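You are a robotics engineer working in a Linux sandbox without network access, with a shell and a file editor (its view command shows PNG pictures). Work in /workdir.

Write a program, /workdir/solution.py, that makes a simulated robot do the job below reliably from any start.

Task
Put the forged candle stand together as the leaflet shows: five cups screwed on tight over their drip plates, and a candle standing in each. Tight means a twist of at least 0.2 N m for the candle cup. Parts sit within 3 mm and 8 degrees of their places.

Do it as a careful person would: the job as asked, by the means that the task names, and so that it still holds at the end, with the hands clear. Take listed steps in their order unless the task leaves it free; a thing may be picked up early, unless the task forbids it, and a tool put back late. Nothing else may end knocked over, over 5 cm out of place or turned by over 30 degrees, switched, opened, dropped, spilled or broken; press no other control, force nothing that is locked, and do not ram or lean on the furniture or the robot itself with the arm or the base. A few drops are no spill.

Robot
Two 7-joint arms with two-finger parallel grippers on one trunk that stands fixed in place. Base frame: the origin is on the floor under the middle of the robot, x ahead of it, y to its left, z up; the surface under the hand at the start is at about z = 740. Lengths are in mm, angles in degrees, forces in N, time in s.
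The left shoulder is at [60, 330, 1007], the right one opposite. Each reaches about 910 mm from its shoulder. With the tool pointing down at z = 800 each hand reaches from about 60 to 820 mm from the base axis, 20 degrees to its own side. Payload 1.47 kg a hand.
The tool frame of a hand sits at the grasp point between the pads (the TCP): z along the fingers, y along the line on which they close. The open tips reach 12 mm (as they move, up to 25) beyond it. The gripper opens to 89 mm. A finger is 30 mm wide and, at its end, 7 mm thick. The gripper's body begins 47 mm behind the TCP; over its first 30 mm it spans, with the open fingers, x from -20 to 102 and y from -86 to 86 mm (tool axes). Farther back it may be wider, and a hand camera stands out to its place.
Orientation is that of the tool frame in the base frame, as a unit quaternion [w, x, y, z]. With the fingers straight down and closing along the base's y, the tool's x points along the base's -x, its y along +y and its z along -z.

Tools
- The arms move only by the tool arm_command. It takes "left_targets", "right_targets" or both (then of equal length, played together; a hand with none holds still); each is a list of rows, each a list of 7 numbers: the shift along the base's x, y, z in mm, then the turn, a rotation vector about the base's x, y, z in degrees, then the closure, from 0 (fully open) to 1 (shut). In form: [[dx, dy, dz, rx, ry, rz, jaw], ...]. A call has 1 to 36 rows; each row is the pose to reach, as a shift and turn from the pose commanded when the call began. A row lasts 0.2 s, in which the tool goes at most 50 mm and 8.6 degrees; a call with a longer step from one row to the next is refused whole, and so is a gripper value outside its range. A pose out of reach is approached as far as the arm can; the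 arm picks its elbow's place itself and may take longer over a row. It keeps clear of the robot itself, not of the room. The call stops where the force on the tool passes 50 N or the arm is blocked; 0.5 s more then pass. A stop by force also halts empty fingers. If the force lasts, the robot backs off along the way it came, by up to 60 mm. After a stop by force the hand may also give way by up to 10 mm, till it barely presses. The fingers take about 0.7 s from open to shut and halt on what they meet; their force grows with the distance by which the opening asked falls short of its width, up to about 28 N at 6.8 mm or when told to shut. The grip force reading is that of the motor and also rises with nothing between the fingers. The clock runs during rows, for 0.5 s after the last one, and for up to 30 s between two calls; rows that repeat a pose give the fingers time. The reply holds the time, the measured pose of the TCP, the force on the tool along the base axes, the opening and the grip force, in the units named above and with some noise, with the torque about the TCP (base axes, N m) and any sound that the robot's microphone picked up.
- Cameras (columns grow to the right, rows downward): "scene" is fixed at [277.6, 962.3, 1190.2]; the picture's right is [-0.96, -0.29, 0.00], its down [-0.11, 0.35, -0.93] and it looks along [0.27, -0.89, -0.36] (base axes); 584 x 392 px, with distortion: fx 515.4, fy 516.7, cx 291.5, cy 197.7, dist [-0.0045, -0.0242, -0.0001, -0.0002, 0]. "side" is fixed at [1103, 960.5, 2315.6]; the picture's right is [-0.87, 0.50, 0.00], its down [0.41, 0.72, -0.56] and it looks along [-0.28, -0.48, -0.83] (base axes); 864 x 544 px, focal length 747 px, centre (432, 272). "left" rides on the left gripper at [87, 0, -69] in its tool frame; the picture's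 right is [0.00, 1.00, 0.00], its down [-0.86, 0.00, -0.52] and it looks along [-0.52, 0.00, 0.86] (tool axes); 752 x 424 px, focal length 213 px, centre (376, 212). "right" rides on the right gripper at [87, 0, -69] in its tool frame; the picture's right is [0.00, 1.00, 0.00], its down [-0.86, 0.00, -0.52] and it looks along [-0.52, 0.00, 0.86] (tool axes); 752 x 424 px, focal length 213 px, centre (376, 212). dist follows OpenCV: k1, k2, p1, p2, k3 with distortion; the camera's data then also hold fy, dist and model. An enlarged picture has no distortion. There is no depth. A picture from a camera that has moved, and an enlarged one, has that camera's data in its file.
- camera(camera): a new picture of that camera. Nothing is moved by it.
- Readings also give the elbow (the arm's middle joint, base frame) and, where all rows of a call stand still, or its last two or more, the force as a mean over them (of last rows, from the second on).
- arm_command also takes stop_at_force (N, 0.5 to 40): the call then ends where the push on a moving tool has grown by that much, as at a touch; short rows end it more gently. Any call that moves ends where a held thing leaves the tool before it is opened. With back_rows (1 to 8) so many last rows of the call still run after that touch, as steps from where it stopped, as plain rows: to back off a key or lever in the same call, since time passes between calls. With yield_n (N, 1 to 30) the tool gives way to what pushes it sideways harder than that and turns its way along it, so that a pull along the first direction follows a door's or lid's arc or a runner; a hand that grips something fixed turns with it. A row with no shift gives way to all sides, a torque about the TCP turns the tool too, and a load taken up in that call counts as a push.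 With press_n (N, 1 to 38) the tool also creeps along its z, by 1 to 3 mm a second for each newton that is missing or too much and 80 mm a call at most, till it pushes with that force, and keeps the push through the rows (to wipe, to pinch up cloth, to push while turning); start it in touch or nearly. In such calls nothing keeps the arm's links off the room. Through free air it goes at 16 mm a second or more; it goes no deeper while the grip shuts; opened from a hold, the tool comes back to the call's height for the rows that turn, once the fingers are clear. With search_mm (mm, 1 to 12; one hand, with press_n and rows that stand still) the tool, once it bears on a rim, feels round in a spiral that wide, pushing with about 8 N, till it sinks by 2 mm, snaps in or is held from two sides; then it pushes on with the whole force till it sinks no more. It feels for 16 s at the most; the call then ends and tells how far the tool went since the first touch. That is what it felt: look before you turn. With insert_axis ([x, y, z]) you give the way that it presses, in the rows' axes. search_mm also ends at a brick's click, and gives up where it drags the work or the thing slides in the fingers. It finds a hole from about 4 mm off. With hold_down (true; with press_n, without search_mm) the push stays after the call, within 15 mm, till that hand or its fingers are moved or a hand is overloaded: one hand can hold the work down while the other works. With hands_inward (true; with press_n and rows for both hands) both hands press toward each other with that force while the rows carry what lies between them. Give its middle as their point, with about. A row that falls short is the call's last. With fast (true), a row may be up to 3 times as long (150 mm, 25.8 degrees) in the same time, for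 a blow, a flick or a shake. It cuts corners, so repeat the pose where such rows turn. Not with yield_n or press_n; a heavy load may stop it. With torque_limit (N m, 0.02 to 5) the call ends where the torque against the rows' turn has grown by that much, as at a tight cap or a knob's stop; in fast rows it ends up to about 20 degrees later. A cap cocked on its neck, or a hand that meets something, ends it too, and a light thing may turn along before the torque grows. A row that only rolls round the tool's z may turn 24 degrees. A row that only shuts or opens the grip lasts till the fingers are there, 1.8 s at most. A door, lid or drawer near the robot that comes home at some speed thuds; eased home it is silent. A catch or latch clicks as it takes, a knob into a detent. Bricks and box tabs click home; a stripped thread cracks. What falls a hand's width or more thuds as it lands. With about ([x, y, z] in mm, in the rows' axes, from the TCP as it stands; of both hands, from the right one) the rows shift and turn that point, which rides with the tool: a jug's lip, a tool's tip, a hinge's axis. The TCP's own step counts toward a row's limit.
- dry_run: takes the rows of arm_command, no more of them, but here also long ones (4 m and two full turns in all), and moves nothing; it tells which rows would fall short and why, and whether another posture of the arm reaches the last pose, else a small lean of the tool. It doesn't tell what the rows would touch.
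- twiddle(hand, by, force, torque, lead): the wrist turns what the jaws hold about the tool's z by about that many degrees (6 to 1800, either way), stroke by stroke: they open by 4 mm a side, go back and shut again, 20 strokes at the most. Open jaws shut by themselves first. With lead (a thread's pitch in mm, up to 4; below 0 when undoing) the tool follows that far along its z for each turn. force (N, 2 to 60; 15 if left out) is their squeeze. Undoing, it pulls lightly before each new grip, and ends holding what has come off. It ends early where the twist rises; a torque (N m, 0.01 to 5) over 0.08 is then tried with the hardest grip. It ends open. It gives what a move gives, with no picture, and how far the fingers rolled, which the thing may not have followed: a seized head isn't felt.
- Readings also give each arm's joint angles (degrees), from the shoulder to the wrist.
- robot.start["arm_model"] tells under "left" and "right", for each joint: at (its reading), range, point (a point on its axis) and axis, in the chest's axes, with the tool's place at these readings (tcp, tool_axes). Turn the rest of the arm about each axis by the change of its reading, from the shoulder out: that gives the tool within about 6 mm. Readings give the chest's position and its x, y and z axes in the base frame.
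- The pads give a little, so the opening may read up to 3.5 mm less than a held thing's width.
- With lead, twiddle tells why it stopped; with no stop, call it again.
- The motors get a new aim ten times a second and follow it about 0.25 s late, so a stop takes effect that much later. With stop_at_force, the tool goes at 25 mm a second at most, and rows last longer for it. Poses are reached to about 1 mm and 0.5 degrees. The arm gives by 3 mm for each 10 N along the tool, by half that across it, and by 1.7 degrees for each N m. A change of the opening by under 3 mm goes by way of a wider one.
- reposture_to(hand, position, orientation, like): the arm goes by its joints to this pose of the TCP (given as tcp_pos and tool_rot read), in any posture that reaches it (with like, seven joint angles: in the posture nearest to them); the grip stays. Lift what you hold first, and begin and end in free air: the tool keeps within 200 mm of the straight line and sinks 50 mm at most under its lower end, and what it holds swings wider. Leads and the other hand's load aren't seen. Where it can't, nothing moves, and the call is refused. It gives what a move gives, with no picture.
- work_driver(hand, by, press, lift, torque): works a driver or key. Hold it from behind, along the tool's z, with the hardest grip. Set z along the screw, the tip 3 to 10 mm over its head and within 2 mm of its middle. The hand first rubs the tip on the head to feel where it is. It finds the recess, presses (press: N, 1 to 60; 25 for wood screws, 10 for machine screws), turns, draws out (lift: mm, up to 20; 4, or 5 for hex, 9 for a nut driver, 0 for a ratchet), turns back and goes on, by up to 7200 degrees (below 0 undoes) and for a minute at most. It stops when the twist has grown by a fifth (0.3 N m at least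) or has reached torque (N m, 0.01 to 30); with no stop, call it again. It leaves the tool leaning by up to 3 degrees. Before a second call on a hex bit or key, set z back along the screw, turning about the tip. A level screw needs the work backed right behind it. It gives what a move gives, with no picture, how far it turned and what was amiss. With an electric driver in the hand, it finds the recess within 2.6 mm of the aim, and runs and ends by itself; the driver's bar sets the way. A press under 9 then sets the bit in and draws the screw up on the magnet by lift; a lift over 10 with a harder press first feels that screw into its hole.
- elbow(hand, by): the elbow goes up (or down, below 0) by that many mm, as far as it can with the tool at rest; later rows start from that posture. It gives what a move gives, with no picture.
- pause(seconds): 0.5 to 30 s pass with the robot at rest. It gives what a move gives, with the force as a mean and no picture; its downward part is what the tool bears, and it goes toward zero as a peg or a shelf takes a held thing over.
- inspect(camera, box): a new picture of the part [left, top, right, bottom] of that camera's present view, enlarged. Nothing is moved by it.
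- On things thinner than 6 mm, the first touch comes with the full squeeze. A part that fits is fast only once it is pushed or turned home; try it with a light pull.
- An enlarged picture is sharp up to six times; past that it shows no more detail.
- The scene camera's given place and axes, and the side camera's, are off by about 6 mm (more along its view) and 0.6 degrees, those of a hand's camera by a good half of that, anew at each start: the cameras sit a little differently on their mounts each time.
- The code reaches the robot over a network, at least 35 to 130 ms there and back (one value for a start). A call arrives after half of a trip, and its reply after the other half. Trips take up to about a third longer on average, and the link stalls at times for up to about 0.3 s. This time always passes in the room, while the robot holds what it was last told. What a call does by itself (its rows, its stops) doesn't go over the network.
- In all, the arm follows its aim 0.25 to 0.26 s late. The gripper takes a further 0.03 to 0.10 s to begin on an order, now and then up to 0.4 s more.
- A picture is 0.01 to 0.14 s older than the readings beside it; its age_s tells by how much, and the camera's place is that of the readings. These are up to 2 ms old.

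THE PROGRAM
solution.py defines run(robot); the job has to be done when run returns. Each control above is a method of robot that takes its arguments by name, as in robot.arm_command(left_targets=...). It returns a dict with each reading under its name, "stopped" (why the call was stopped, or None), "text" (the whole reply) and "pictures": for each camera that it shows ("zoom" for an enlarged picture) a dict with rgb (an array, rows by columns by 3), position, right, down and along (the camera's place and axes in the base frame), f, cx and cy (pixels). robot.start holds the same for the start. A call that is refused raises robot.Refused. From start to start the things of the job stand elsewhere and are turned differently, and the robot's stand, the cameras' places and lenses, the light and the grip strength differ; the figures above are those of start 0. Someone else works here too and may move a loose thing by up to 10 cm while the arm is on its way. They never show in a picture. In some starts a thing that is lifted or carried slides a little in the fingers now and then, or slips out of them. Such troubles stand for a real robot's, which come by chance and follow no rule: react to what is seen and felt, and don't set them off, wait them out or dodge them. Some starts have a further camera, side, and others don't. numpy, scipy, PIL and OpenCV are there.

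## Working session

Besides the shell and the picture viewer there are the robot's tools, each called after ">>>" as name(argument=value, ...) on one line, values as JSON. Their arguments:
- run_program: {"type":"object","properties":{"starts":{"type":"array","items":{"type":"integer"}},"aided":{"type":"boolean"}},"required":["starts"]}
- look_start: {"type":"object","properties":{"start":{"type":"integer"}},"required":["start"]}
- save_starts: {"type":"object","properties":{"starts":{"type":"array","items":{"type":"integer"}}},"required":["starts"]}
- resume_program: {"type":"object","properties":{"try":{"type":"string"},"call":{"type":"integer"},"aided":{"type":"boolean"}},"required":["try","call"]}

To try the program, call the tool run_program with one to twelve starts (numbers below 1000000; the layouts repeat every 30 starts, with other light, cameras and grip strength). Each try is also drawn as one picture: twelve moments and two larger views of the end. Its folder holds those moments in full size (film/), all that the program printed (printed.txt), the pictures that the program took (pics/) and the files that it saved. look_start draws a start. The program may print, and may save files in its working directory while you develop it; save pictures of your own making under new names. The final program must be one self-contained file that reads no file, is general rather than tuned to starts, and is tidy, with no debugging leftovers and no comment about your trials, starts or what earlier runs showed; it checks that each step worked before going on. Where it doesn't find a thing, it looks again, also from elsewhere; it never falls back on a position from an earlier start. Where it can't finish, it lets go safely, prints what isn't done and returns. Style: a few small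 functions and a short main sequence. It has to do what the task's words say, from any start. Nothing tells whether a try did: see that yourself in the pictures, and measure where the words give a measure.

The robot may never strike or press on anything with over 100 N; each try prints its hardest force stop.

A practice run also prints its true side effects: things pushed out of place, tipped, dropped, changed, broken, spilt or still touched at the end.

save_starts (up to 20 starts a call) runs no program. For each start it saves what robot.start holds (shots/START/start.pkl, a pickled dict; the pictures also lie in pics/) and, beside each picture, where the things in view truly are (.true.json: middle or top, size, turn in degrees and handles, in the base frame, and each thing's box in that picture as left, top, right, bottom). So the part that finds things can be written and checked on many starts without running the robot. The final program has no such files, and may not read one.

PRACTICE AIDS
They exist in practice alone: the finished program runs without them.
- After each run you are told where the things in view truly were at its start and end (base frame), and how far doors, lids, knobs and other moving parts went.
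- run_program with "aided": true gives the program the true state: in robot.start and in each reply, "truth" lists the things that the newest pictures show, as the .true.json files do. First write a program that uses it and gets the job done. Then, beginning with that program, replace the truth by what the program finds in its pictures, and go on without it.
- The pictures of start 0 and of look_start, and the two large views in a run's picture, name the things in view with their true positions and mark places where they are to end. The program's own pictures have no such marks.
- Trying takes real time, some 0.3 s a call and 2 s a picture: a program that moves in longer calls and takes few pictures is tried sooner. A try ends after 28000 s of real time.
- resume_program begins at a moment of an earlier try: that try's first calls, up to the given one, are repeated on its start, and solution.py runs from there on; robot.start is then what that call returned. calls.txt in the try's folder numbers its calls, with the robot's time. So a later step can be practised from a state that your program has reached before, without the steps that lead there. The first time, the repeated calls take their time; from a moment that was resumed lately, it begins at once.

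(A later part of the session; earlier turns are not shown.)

```bash
cd /workdir; python3 dev/sum.py 032 | cut -c1-170 | awk '!s[substr($0,index($0,"]"))]++ || /##/'; grep -h "shove" runs/032*/log.txt
```

```text
## 032_start30 [2443s c973] end cpu 629 rss 348
   [c79] DROP sleeve row 6 of 20 at [719.4 107.1 931.2]
   [c126] found 20 of 20 sleeve [675 132 755] 90 1.00*; collar [511 71 740] 1 1.39*
   [c213] DROP short arm row 1 of 15 at [500. 103.5 990.1]
   [c258] found 17 of 17 candle [527 152 748] 16 1.14*; 
   [c266] DROP cup row 3 of 11 at [427.6 107. 872.3]
   [c306] found 17 of 17 candle [528 151 748] 16 1.14*; 
   [c314] DROP cup row 2 of 11 at [437.3 83.3 872.3]
   [c354] found 17 of 17 candle [528 151 748] 15 1.12*; 
   [c362] DROP cup row 12 of 22 at [ 472.7 -202.3 966. ]
   [c401] found 17 of 17 candle [528 151 748] 16 1.14*; cup [ 468 -165 740] 0 1.04
   [c426] DROP spindle row 11 of 19 at [502.4 30.5 980.3]
   [c471] found 16 of 16 candle [527 151 748] 16 1.11*; cup [ 468 -165 740] 0 1.02
   [c479] DROP spindle row 2 of 13 at [522.7 50.7 919.9]
   [c523] found 16 of 16 candle [528 151 748] 15 1.09*; cup [ 468 -165 740] 0 0.92
   [c551] lower plate: entry 10 end -2.0 left 8.8 
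   [c694] TROUBLE no clear way for the left hand
   [c747] found 7 of 7 candle [528 151 748] 16 1.12*; 
   [c810] TROUBLE the stand is not where it was
   [c861] found 5 of 5 
   [c889] lower candle: entry 21.5 end -2.0 left 17.8 
   [c913] lower candle: entry 21.5 end -2.0 left 15.6 
   low: look_ 0.91#12foot sight 0.68#33shor check 0.66#34shor confi 0.05#42spin line_ 0.00#106cand turns 1127 1105 1111 1120 1136
## 032_start31 [1675s c678] end cpu 575 rss 350
   [c63] DROP cup row 12 of 17 at [651.7 479.3 874. ]
   [c169] lower long arm: entry 115 end 38.2 left 92.9 
   [c171] lower long arm: entry 115 end 38.2 left 41.6 
   [c200] DROP short arm row 5 of 22 at [678.9 270.1 841.3]
   [c244] found 17 of 17 
   [c258] lower short arm: entry 73 end 6.4 left 12.8 
   [c293] lower plate: entry 10 end -2.0 left 10.1 
   [c329] DROP plate row 14 of 14 at [458.7 -96.5 978.9]
   [c378] found 13 of 13 plate [ 557 -181 748] 179 1.51*
   [c403] DROP plate row 10 of 22 at [ 690.6 -188.6 869.4]
   [c453] found 12 of 12 candle [403 380 746] 4 0.70*; plate [ 709 -220 749] 5 1.30*; plate [ 557 -181 748] 179 1.45*
   [c474] TROUBLE no hand can take the plate
   [c520] found 11 of 11 plate [ 592 -245 748] 180 1.70*
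   [c571] found 11 of 11 plate [ 593 -314 748] 179 1.74*
   [c622] found 11 of 11 plate [ 568 -361 748] 179 1.67*
   [c673] found 11 of 11 plate [ 509 -411 748] 179 1.68*; 
   [c678] CRASH Traceback (most recent call last): | line 1504, in run | line 1415, in run | line 1522, in free_hands | RuntimeError: given up
   low: look_ 1.31#9foot sight 0.70#27shor check 0.63#28shor line_ 0.59#37plat confi 0.04#25shor turns
## 032_start32 [2836s c1071] end cpu 847 rss 346
   [c105] DROP collar row 4 of 14 at [548.4 249.1 896.9]
   [c149] found 18 of 18 collar [608 305 758] 100 1.34*; 
   [c153] NOTE the right forearm leant on something, up to 6 N
   [c154] NOTE the right forearm leant on something, up to 47 N | hardest press of base, trunk or arm so far: 44 N
   [c155] NOTE the right forearm leant on something, up to 48 N | hardest press of base, trunk or arm so far: 48 N
   [c155] TROUBLE the fingers missed the collar
   [c158] NOTE hardest press of base, trunk or arm so far: 48 N
   [c193] found 18 of 18 collar [610 256 754] 79 1.29*; 
   [c370] lower short arm: entry 73 end 5.4 left 8.2 
   low: look_ 0.97#0 sight 0.29#108cup check 0.31#94cup line_ 0.69#75cup confi 0.00#100cup turns 1111 1124 1105 1130
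## 032_start33 [898s c332] end cpu 423 rss 317
   [c49] DROP cup row 1 of 12 at [495.1 -15.9 841.1]
   [c90] found 20 of 20 
   [c98] DROP cup row 8 of 10 at [ 515. -318.7 811.6]
   [c147] DROP cup row 6 of 13 at [ 451.8 -177.3 812.5]
   [c209] DROP cup row 9 of 11 at [ 611.1 -366.3 844.4]
   [c251] found 20 of 20 cup [ 587 -305 754] 92 1.23*
   [c265] NOTE left hand out of reach, approached as far as the arm can: row 20 (row 20: joint 6 at its end (1 is at the shoulder); short by 18.0 mm and 
   [c265] TROUBLE the left hand falls short
   [c266] NOTE left hand out of reach, approached as far as the arm can: row 2 (row 2: joint 6 at its end (1 is at the shoulder); short by 13.0 mm and 0.
   [c305] found 20 of 20 cup [ 587 -305 755] 92 1.21*
   [c326] DROP sleeve row 7 of 22 at [540.7 381.2 911.2]
   low: look_ 1.02#13foot sight 0.89#9cup check 1.08#8cup turns
## 032_start34 [3499s c1449] end cpu 822 rss 433
   [c83] lower long arm: entry 115 end 45.2 left 90.0 
   [c85] lower long arm: entry 115 end 45.2 left 47.8 
   [c119] lower short arm: entry 73 end 2.6 left 48.9 
   [c154] lower plate: entry 10 end -2.0 left 11.0 
   [c160] lower plate: entry 10 end -2.0 left 10.9 
   [c166] lower plate: entry 10 end -2.0 left 11.1 
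   [c200] DROP plate row 12 of 14 at [ 447.2 -106.2 978.9]
   [c249] found 13 of 13 plate [ 473 -125 739] 3 1.30*; 
   [c298] found 13 of 13 plate [ 469 -130 739] 4 1.32*; 
   [c305] TROUBLE the fingers missed the plate
   [c347] found 13 of 13 plate [ 490 -135 739] 1 1.35*; 
   [c355] DROP plate row 7 of 14 at [ 435.1 -172.2 1013.2]
   [c403] found 13 of 13 plate [ 437 -169 740] 4 1.07*; 
   [c575] DROP candle row 5 of 20 at [ 545.2 284.9 1056.2]
   [c620] found 5 of 5 candle [460 291 744] 68 0.98*; 
   [c663] DROP candle row 2 of 22 at [544.7 447.3 935.3]
   [c712] found 2 of 3 lacking {'candle': 1} lowest candle [544 504 747] 11 0.93*; candle [460 292 742] 66 1.02*
   [c753] found 2 of 3 lacking {'candle': 1} lowest candle [546 504 747] 11 1.01*; candle [461 292 741] 65 1.19*
   [c762] DROP candle row 11 of 22 at [ 517.5 354.1 1087.8]
   [c811] found 1 of 3 lacking {'candle': 2} lowest candle [440 269 740] 64 0.88*
   [c852] found 1 of 3 lacking {'candle': 2} lowest candle [452 268 743] 66 1.04*
   [c874] DROP candle row 7 of 17 at [ 498.7 132.8 1079.4]
   [c923] found 1 of 3 lacking {'candle': 2} lowest candle [498 173 749] 86 1.05*
   [c964] found 1 of 3 lacking {'candle': 2} lowest candle [423 220 752] 90 1.39*
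   [c986] DROP candle row 1 of 19 at [635.3 163.5 907.6]
   [c1035] found 1 of 3 lacking {'candle': 2} lowest 
   [c1093] TROUBLE no candle in sight
   [c1140] found 0 of 2 lacking {'candle': 2} lowest 
   low: look_ 1.28#0 sight 0.50#122cand check 0.66#17shor line_ 0.61#86cup confi 0.09#51plat turns 1243 1095 1071 1105 1101
## 032_start35 [2299s c889] end cpu 573 rss 347
   [c49] DROP sleeve row 1 of 11 at [493.2 -80. 841.3]
   [c111] DROP cup row 9 of 9 at [396.2 209.9 815.3]
   [c153] found 20 of 20 cup [380 226 754] 90 1.04*; 
   [c212] TROUBLE the collar is not where it was
   [c251] found 18 of 18 cup [381 226 755] 91 1.07*
   [c278] DROP short arm row 10 of 22 at [615.5 177. 963.2]
   [c322] found 17 of 17 cup [380 225 754] 90 1.15*; 
   [c414] DROP plate row 4 of 11 at [ 661. -193. 868.4]
   [c465] found 12 of 12 cup [380 226 754] 90 1.08*; plate [ 692 -209 752] 17 1.38*
   [c477] lower plate: entry 10 end -2.0 left 4.1 
   [c495] DROP plate row 15 of 22 at [ 570. -215.3 1171.8]
   [c547] found 11 of 11 cup [380 225 754] 89 1.05*; plate [ 588 -231 740] 2 1.60*
   [c660] DROP cup row 9 of 19 at [373.8 356.9 800.3]
   [c703] found 6 of 6 cup [364 343 754] 90 1.19*; 
   [c725] DROP cup row 11 of 16 at [331.7 96.8 925.6]
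   low: look_ 1.02#0 sight 0.03#20coll check 0.61#29shor line_ 0.66#38plat confi 0.05#26shor turns 1091 1106 1086 1114 1105
## 032_start36 [1335s c536] end cpu 759 rss 444
   [c209] found 18 of 18 
   [c235] DROP short arm row 15 of 22 at [513.6 228.6 938.6]
   [c280] found 16 of 17 lacking {'short arm': 1} lowest candle [531 223 748] 13 1.13*
   [c317] found 16 of 17 lacking {'short arm': 1} lowest candle [531 223 748] 13 1.19*; 
   [c317] TROUBLE no short arm in sight
   [c355] found 16 of 17 lacking {'short arm': 1} lowest candle [531 222 748] 13 1.12*; 
   [c390] found 16 of 17 lacking {'short arm': 1} lowest candle [532 222 748] 13 1.16*; 
   [c463] found 16 of 17 lacking {'short arm': 1} lowest candle [531 222 747] 13 1.16*; 
   [c501] found 16 of 17 lacking {'short arm': 1} lowest candle [532 223 748] 13 1.09*
   [c536] found 16 of 17 lacking {'short arm': 1} lowest candle [531 223 748] 13 1.13*; 
   low: look_ 1.22#9foot sight 0.06#1coll check 0.81#15long line_ 0.66#23coll confi 0.04#20coll turns
## 032_start38 [465s c208] end cpu 158 rss 320
   [c49] DROP sleeve row 1 of 11 at [536.7 -73.8 873. ]
   [c98] DROP sleeve row 3 of 11 at [ 539.3 -143.9 874.3]
   [c139] found 20 of 20 sleeve [ 554 -172 755] 90 0.89*; 
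   [c199] NOTE right hand out of reach, approached as far as the arm can: row 16 (row 16: joint 1, 6 at its end (1 is at the shoulder); short by 25.0 mm 
   [c199] TROUBLE the right hand falls short
   [c200] NOTE right hand out of reach, approached as far as the arm can: row 2 (row 2: joint 1, 6 at its end (1 is at the shoulder); short by 13.0 mm an
   [c202] NOTE right hand out of reach, approached as far as the arm can: row 2 (row 2: joint 1, 6 at its end (1 is at the shoulder); short by 23.0 mm an
   [c203] NOTE right hand out of reach, approached as far as the arm can: row 2 (row 2: joint 1, 6 at its end (1 is at the shoulder); short by 15.0 mm an
   [c205] NOTE right hand out of reach, approached as far as the arm can: row 2 (row 2: joint 1, 6 at its end (1 is at the shoulder); short by 29.0 mm an
   [c206] NOTE right hand out of reach, approached as far as the arm can: row 1 (row 1: joint 1, 6 at its end (1 is at the shoulder); short by 6.0 mm and
   [c208] NOTE right hand out of reach, approached as far as the arm can: row 2 (row 2: joint 1, 6 at its end (1 is at the shoulder); short by 24.0 mm an
   [c208] CRASH Traceback (most recent call last): | line 1504, in run | line 1428, in run | line 1522, in free_hands | RuntimeError: given up
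   low: look_ 1.14#2slee sight 0.82#12slee check 0.80#13slee turns
[1081s c469] shove plate by [ 40.  -69.3   0. ] from [ 533.8 -147.   771.7] tilt 25
[1199s c520] shove plate by [ -0. -80.   0.] from [ 594.2 -202.3  771.7] tilt 25
[1337s c571] shove plate by [-40.  -69.3   0. ] from [ 611.7 -281.5  767.4] tilt 0
[1488s c622] shove plate by [-56.6 -56.6   0. ] from [ 599.  -331.2  771.7] tilt 25
[1633s c673] shove plate by [40.  0.  0.] from [ 466.5 -410.7  771.7] tilt 25
[2429s c934] shove foot by [34.6 20.   0. ] from [299.5  32.4 771.7] tilt 25
```

```bash
cd /workdir && wc -l src/*.py && cat src/a_shapes.py src/d_hand.py
```

```text
  208 src/a_shapes.py
  123 src/b_vision.py
  206 src/c_find.py
  183 src/d_hand.py
  482 src/e_scene.py
  230 src/f_job.py
 1432 total
"""Puts the forged candle stand together: foot, stack, drip plates, cups and candles.

Lengths are in mm and angles in degrees. A pose is a 4 x 4 matrix in the base frame.
"""
from collections import Counter, namedtuple
from functools import lru_cache
from itertools import product
from operator import itemgetter

import cv2
import numpy as np
from scipy import ndimage
from scipy.spatial import cKDTree
from scipy.spatial.transform import Rotation

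TABLE = 740.
UP = np.array([0., 0., 1.])
NOTHING = np.zeros((0, 3))
first = itemgetter(0)


class Trouble(Exception):
    """A step did not work."""


# ---------------------------------------------------------------- poses

def shift(x=0., y=0., z=0.):
    pose = np.eye(4)
    pose[:3, 3] = x, y, z
    return pose


def spin(x=0., y=0., z=0.):
    pose = np.eye(4)
    pose[:3, :3] = cv2.Rodrigues(np.radians([x, y, z]))[0]
    return pose


def apply(pose, points):
    return np.asarray(points) @ pose[:3, :3].T + pose[:3, 3]


def nudged(pose, step, pivot):
    """The pose shifted by step[:3] and turned by step[3:] about the pivot."""
    return shift(*(pivot + step[:3])) @ spin(*step[3:]) @ shift(*-pivot) @ pose


def step_between(a, b):
    turn = Rotation.from_matrix(b[:3, :3] @ a[:3, :3].T).as_rotvec(degrees=True)
    return np.r_[b[:3, 3] - a[:3, 3], turn]


def unit(v):
    return v / (np.linalg.norm(v, axis=-1, keepdims=True) + 1e-9)


def heading(v):
    return np.degrees(np.arctan2(v[1], v[0]))


def wrap(angle, period=360):
    return (angle + period / 2) % period - period / 2


def aim(point, yaw, tilt=0):
    """A tool pose: fingers down and camera toward the yaw, then the fingers tilted that way."""
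    return shift(*point) @ spin(z=yaw) @ spin(y=-tilt) @ spin(x=180)


def backed(tool, distance=60):
    return tool @ shift(z=-distance)


def lean(pose):
    return np.degrees(np.arccos(np.clip(pose[2, 2], -1, 1)))


# ---------------------------------------------------------------- the parts

def mesh(grid, spacing=2):
    """Samples on the edges of a tube of rings: point, tangent, both face normals, kind of edge.

    The kind is 1 for a sharp edge, 0 for one that shows only as an outline, -1 for a hollow one.
    """
    after = np.roll(grid, -1, 1)
    normal = unit(np.cross(after[:-1] - grid[1:], after[1:] - grid[:-1]))
    padded = np.concatenate([0 * normal[:1], normal, 0 * normal[:1]])
    a, b, one, other = (np.vstack([t.reshape(-1, 3) for t in pair]) for pair in (
        (grid, grid[:-1]), (after, grid[1:]), (padded[:-1], normal), (padded[1:], np.roll(normal, 1, 1))))
    kind = np.where(np.sum(np.cross(one, other) * (b - a), 1) > 1e-6, -1, np.sum(one * other, 1) < .85)
    count = (np.linalg.norm(b - a, axis=1) / spacing + 1).astype(int)
    part = np.concatenate([(np.arange(n) + .5) / n for n in count])[:, None]
    a, b, one, other, kind = (np.repeat(t, count, 0) for t in (a, b, one, other, kind))
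    return np.c_[a + part * (b - a), unit(b - a), one, other, kind]


def lathe(*profile, at=np.eye(4), sides=48):
    """A round body from (radius, height) pairs."""
    angle = np.linspace(0, 2 * np.pi, sides, endpoint=False)
    return mesh(np.array([apply(at, np.c_[r * np.cos(angle), r * np.sin(angle), z + 0 * angle]) for r, z in profile]))


def block(*profile, spacing=2):
    """A square-edged body from (half length, half width, height) triples."""
    return mesh(np.array([[(x, y, z), (-x, y, z), (-x, -y, z), (x, -y, z)] for x, y, z in profile], float), spacing)


def stud(at):
    return lathe((3, 0), (3, 8.7), (2.1, 10), at=at)


def scrolled_arm(span, rise, scroll_at, scroll, hole):
    parts = [block((*hole, 0), (15, 15, 0), (15, 15, 16), (11, 11, 16), (hole[0] + 1.2, hole[1] + 1.2, 16), (*hole, 14.8))]
    bend, section = rise - 7, ((8, 3), (4, 3), (0, 3), (-4, 3), (-8, 3), (-8, -3), (8, -3))
    arc = [(15, 3, 0)] + [(span - bend + bend * np.sin(a), 3 + bend - bend * np.cos(a), a)
                          for a in np.linspace(0, np.pi / 2, 7)]
    for side in (spin(), spin(z=180)):
        parts += [mesh(np.array([apply(side, [(x - t * np.sin(a), y, z + t * np.cos(a))
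                                              for y, t in section]) for x, z, a in arc])),
                  lathe((scroll - 2.5, -6), (scroll, -6), (scroll, 6), (scroll - 2.5, 6),
                        at=side @ shift(scroll_at, 0, 7 + scroll) @ spin(x=90)),
                  lathe((12, -4), (12, 0), (3, 0), at=side @ shift(span, 0, rise)),
                  stud(side @ shift(span, 0, rise))]
    return np.vstack(parts)


# A part is gripped at grip over its base, where it has that width; the fingertips may go depth lower.
Kind = namedtuple("Kind", "edges colour height width grip depth")
KINDS = {
    "foot": Kind(np.vstack([lathe((80, 0), (80, 9.2), (17, 19)), lathe((17, 19), (17, 24), (8, 24)),
                            block((6, 4, 24), (6, 4, 178), (3, 3, 188)), stud(shift(z=191))]), "iron", 201, 10, 155, 16),
    "sleeve": Kind(lathe((7.5, 0), (14.9, 0), (15.9, 1), (15.9, 6), (14.5, 6.1), (14.5, 55.9), (15.9, 56), (15.9, 61),
                         (14.9, 62), (7.5, 62)), "iron", 62, 32, 58, 14),
    "long arm": Kind(scrolled_arm(125, 46, 79, 15.5, (6.5, 4.5)), "iron", 16, 30, 13, 10.5),
    "collar": Kind(lathe((8.7, 0), (12.5, 0), (15.7, 3.5), (17.6, 8.5), (18, 13), (17.6, 17.5), (15.7, 22.5),
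                         (12.5, 26), (8.7, 26), (7.7, 25)), "brass", 26, 36, 13, 10),
    "short arm": Kind(scrolled_arm(88, 40, 51, 12, (4.5, 6.5)), "iron", 16, 30, 13, 10.5),
    "spindle": Kind(lathe((8.7, 0), (13.7, 0), (13.7, 5), (11, 6), (9.8, 17), (12, 23), (9.8, 29), (11, 40), (13.7, 41),
                          (13.7, 46), (8.7, 46), (7.7, 45)), "steel", 46, 27, 43, 13),
    "plate": Kind(lathe((3.4, 0), (10, 0), (19, 2.6), (26.5, 6.6), (26.5, 8), (19, 4.1), (10, 1.5), (3.4, 1.5)),
                  "copper", 8, 53, 7.3, 11),
    "cup": Kind(lathe((3, 0), (11, 0), (11, 6), (13.6, 12), (13.6, 31), (15, 33), (15, 34), (12.25, 34), (11.05, 32.8)),
                "iron", 34, 29, 29, 15),
    "candle": Kind(lathe((9.8, 0), (10.6, 1.5), (10.6, 80), (8.2, 86), (.8, 93), (.8, 100), sides=24), "wax", 92, 21, 60, 18),
}
PEG_PLACES = [shift(x, y, 8) for x, y in ((-90, -40), (0, -40), (90, -40), (-45, 40), (45, 40))]
PEGS = np.vstack([lathe((11.5, 0), (11.5, 8), (2.8, 8), (2.8, 16), (1.5, 18), at=at, sides=24) for at in PEG_PLACES])
BOARD = np.vstack([block((115, 65, 0), (115, 65, 8), (1, 1, 8)), PEGS,        # with the rims of the plates that it may bear
                   *(lathe((26.5, 14.6), (26.5, 16), (19, 12), at=at) for at in PEG_PLACES)])
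RACK = block((140, 25, 0), (140, 25, 24), (1, 1, 24))
POST_TOP = block((6, 4, 178), (3, 3, 188), spacing=.3)
STACK = {"sleeve": 24, "long arm": 86, "collar": 102, "short arm": 128, "spindle": 144}
SEATS = {"long arm": (125, 46), "short arm": (88, 40)}
REVERSIBLE = ("sleeve", "collar", "spindle")


class Thing:
    """A part, or the stand with all that is on it."""

    def __init__(self, name, pose, fallen=False):
        self.name, self.pose, self.kind, self.fallen = name, pose, KINDS[name], fallen
        self.load([])

    def load(self, parts):
        """Records the parts on it, as their names and places in its own axes."""
        self.parts, self.edges, self.outline = parts, self.kind.edges, OUTLINES[self.name]
        for name, place in parts:
            edges = KINDS[name].edges.copy()
            edges[:, :12] = (edges[:, :12].reshape(-1, 3) @ place[:3, :3].T).reshape(-1, 12)
            edges[:, :3] += place[:3, 3]
            self.edges, self.outline = np.r_[self.edges, edges], np.r_[self.outline, apply(place, OUTLINES[name])]

    def points(self):
        return apply(self.pose, self.outline)

    def exposed(self):
        """Its edges, less those of a standing candle that a rack or a cup may hide."""
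        return self.edges[self.edges[:, 2] > 20] if self.name == "candle" and lean(self.pose) < 30 else self.edges

    def places(self, name):
        return [place for other, place in self.parts if other == name]

    def has(self, name, place):
        return any(np.linalg.norm((other - place)[:2, 3]) < 30 for other in self.places(name))


def thinned(points, spacing):
    return points[np.unique(np.round(points / spacing), axis=0, return_index=True)[1]]


OUTLINES = {name: thinned(kind.edges[:, :3], 4.5) for name, kind in KINDS.items()}


def fingertip(width):
    """How far the fingers reach beyond the TCP at this opening."""
    return np.sqrt(55 ** 2 - (35.5 - .491 * (89 - width)) ** 2) - 30


@lru_cache(None)
def gripper(width):
    """Boxes (low corner, high corner) round the fingers, their links, the body and the camera, in tool axes."""
    half, tip = width / 2, fingertip(width)
    side = np.array([[(-15.5, half, tip - 14), (15.5, half + 9, tip)], [(-15.5, half, -35), (15.5, half + 18, tip - 14)],
                     [(-18, half, -80), (18, 52 + .38 * width, -35)]])
    return np.r_[side, np.sort(side * (1, -1, 1), 1),
                 [[(-20, -52, -80), (33, 52, -47)], [(-57, -52, -140), (38, 52, -80)], [(-48, -48, -290), (48, 48, -140)],
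                  [(70, -15, -100), (110, 15, -62)], [(36, -15, -125), (95, 15, -90)]]]


# ---------------------------------------------------------------- the hands

UPPER_ARM, FOREARM, REACH = 297.7, 351.2, 640
MARGINS = np.array([2, 3, 6, 2, 3, 6, 3, 8, 10, 8, 8])


class Hand:
    """An arm with its gripper and camera. It may hold a thing, whose pose in tool axes is then hold."""

    def __init__(self, robot, side):
        self.robot, self.side, self.sign = robot, side, 1 if side == "left" else -1
        self.shoulder = np.array([60., 330 * self.sign, 1007])
        self.rest = aim((300, 580 * self.sign, 1060), 50 * self.sign)
        self.lens = robot.start["pictures"][side]
        self.mount, self.bias, self.lag = np.zeros((3, 6))
        self.held, self.hold, self.jaw, self.mishaps = None, None, 0., []
        self.read(robot.start)

    def read(self, reply):
        self.reading = shift(*reply[f"{self.side}_tcp_pos"])
        self.reading[:3, :3] = Rotation.from_quat(np.roll(reply[f"{self.side}_tool_rot"], -1)).as_matrix()
        self.pose = nudged(self.reading, self.bias, self.reading[:3, 3])
        self.width, self.force = reply[f"{self.side}_grip_width"], np.array(reply[f"{self.side}_contact_force"])
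        self.roll = self.sign * reply[f"{self.side}_joint angles"][6]
        if self.held:
            self.held.pose = self.pose @ self.hold
        return reply

    def call(self, tool, **arguments):
        try:
            reply = self.read(getattr(self.robot, tool)(**arguments))
        except self.robot.Refused as refusal:
            raise Trouble(f"the {self.side} hand refused: {refusal}")
        if self.held and self.width < self.held.kind.width / 2:
            name, self.held = self.held.name, None
            raise Trouble(f"the {name} left the fingers")
        return reply

    def send(self, steps, **options):
        rows = [[*map(float, step), self.jaw] for step in steps]
        return self.call("arm_command", **{f"{self.side}_targets": rows}, **options)["stopped"]

    def grip(self, width):
        self.jaw = float(1 - width / 89)
        self.send([np.zeros(6)])

    def look(self, points=None):
        """A picture, enlarged round the points if there are any. It also tells where the tool truly is."""
        if points is None:
            picture = self.robot.camera(camera=self.side)["pictures"][self.side]
        else:
            rays = apply(np.linalg.inv(self.pose @ CAMERA), points)
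            uv = rays[:, :2] / rays[:, 2:].clip(20) * self.lens["f"] + (self.lens["cx"], self.lens["cy"])
            size = np.array(self.lens["rgb"].shape[1::-1])
            half = np.clip(max((np.ptp(uv, axis=0) + 30) / size), 1 / 5, 1) * size / 2
            middle = np.clip((uv.min(0) + uv.max(0)) / 2, half, size - half)
            box = np.r_[middle - half, middle + half].astype(int).tolist()
            picture = self.robot.inspect(camera=self.side, box=box)["pictures"]["zoom"]
        view = View(picture, self.mount, self.width)
        self.bias, self.pose = step_between(self.reading, view.tool), view.tool
        return view

    def joints(self, pose):
        """Where the flange, the wrist and the raised elbow are for this pose of the tool."""
        flange = pose[:3, 3] - 246.8 * pose[:3, 2]
        back = self.shoulder - flange
        wrist = flange + 76 * unit(back - pose[:3, 2] * (back @ pose[:3, 2]))
        way, span = unit(wrist - self.shoulder), np.linalg.norm(wrist - self.shoulder)
        along = (span ** 2 + UPPER_ARM ** 2 - FOREARM ** 2) / 2 / span
        rise = np.sqrt(max(UPPER_ARM ** 2 - along ** 2, 0))
        return flange, wrist, self.shoulder + along * way + rise * unit(UP - way * way[2])

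    def stretch(self, pose):
        return np.linalg.norm(self.joints(pose)[1] - self.shoulder)

    def twist(self, pose):
        """How far the camera is turned from facing away from the shoulder, and the bearing of that way."""
        bearing = heading(pose[:3, 3] - 246.8 * pose[:3, 2] - self.shoulder)
        return wrap(heading(pose[:3, 1]) + 90 - bearing), bearing

    def reaches(self, pose):
        flange, wrist, _ = self.joints(pose)
        return (180 < np.linalg.norm(wrist - self.shoulder) < REACH and np.linalg.norm((wrist - self.shoulder)[:2]) > 130
                and abs(self.twist(pose)[0]) < 135 and flange[0] > np.clip(330 - self.sign * flange[1], 120, 230))

    def drawn_in(self, pose):
        """The pose moved toward the shoulder as far as the arm needs."""
        for _ in range(6):
            back = self.shoulder - self.joints(pose)[1]
            if back @ back <= REACH ** 2:
                break
            pose = shift(*(back - REACH * unit(back))[:2]) @ pose
        return pose

    def room(self, pose, width, points):
        """The space, beyond a margin, between the arm at this pose and the points or the table."""
        boxes, local = gripper(width), apply(np.linalg.inv(pose), points)
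        local = local[np.all(abs(local - (25, 0, -130)) < (125, 125, 195), 1)]
        outside = np.maximum(boxes[:, :1] - local, local - boxes[:, 1:]).clip(0)
        gaps = np.linalg.norm(outside, axis=2).min(1, initial=40)
        floor = (boxes * pose[2, :3]).min(1).sum(1) + pose[2, 3] - TABLE + 30 * (MARGINS < 4)
        room = (np.minimum(gaps, floor) - MARGINS).min()
        flange, wrist, elbow = self.joints(pose)
        room = min(room, flange[2] - 76 * np.hypot(*pose[:2, 2]) - 60 - TABLE)      # the wrist may hang below
        points = points[points[:, 2] > min(flange[2], wrist[2], elbow[2]) - 100]
        for a, b in ((flange, wrist), (wrist, elbow)):
            part = np.clip((points - a) @ (b - a) / ((b - a) @ (b - a)), 0, 1)
            room = min(room, np.linalg.norm(points - a - part[:, None] * (b - a), axis=1).min(initial=200) - 65)
        return room

    def trace(self, corners, pace):
        """Evenly spaced poses through the corners, turning the way that keeps the wrist within its range."""
        poses = []
        for a, b in zip(corners, corners[1:]):
            swing = sum(self.twist(b)) - sum(self.twist(a))
            rest = step_between(a, spin(z=-swing) @ b)[3:]
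            way = b[:3, 3] - a[:3, 3]
            count = int(max(np.linalg.norm(way) / pace, np.hypot(swing, np.linalg.norm(rest)) / 7.5)) + 1
            for part in np.arange(1, count + 1) / count:
                pose = spin(z=part * swing) @ spin(*part * rest) @ a
                pose[:3, 3] = a[:3, 3] + part * way
                poses.append(self.drawn_in(pose))
        return poses

    def move(self, *corners, pace=35, touch=None):
        """Goes through the corners. With touch it ends at that force, and tells whether it did."""
        poses = self.trace([self.pose, *corners], pace)
        for index in range(0, len(poses), 22):
            start, some = nudged(self.pose, -self.lag, self.pose[:3, 3]), poses[index:index + 22]
            options = {"stop_at_force": touch} if touch else {}
            stopped = self.send([step_between(start, pose) for pose in some], **options)
            miss = step_between(some[-1], self.pose)
            self.lag = .7 * miss * (not stopped and abs(miss).max() < 3)
            if stopped and touch and "as much as was asked" in stopped:
                return True
            if stopped and abs(miss).max() > 4:
                raise Trouble(stopped)
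        return False

    def route(self, goal, points):
        """The corners of a low way to the goal that is clear of the points, and the room on it."""
        tree, ways = cKDTree(points), []
        load = apply(self.hold, thinned(self.held.outline, 10)) if self.held else NOTHING
        lowest = min(self.pose[2, 3], goal[2, 3])
        for out, height in product((0, 90), np.arange(lowest, 1200, 30)):       # from under something, it backs out first
            start, end = backed(self.pose, out), backed(goal, out)
            corners = [self.drawn_in(shift(z=max(height - pose[2, 3], 0)) @ pose) for pose in (start, end)]
            corners = [start, *corners, end, goal] if out else [*corners, goal]
            poses = self.trace([self.pose, *corners], 25)
            rooms = np.array([min(self.room(pose, self.width, points), 30,
                                  tree.query(apply(pose, load), distance_upper_bound=35)[0].min(initial=35) - 5,
                                  apply(pose, load)[:, 2].min(initial=2000) - TABLE) for pose in poses])
            ends = cKDTree([self.pose[:3, 3], goal[:3, 3]]).query([pose[:3, 3] for pose in poses])[0]
            ways.append((np.min(rooms - np.minimum(ends / 3, 22)) - out / 30, corners))
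            if ways[-1][0] > 0:
                break
        return max(ways, key=first)

    def travel(self, goal, points, gently=False):
        room, corners = self.route(goal, points)
        if room < -18:
            raise Trouble(f"no clear way for the {self.side} hand")
        if self.move(*corners, touch=6 * gently):
            raise Trouble(f"the {self.side} hand met something on its way")
        if abs(step_between(self.drawn_in(goal), self.pose)).max() > 12:
            raise Trouble(f"the {self.side} hand falls short")

    def roll_back(self):
        """Rolls the upright tool until the last joint is in mid range."""
        self.send([(0, 0, 0, 0, 0, -self.roll * part) for part in np.arange(1, 10) / 9])

    def rests(self):
        return np.linalg.norm(self.pose[:3, 3] - self.rest[:3, 3]) < 20

    def unwind(self, pose):
        """Takes up the working posture, elbow raised and wrist in mid range, at the pose."""
        twist, bearing = self.twist(pose)
        self.call("reposture_to", hand=self.side, position=pose[:3, 3].tolist(),
                  orientation=np.roll(Rotation.from_matrix(pose[:3, :3]).as_quat(), 1).tolist(),
                  like=[-self.sign * float(bearing), 0, 0, 115, 0, 60, self.sign * float(twist)])
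        self.lag = np.zeros(6)
```

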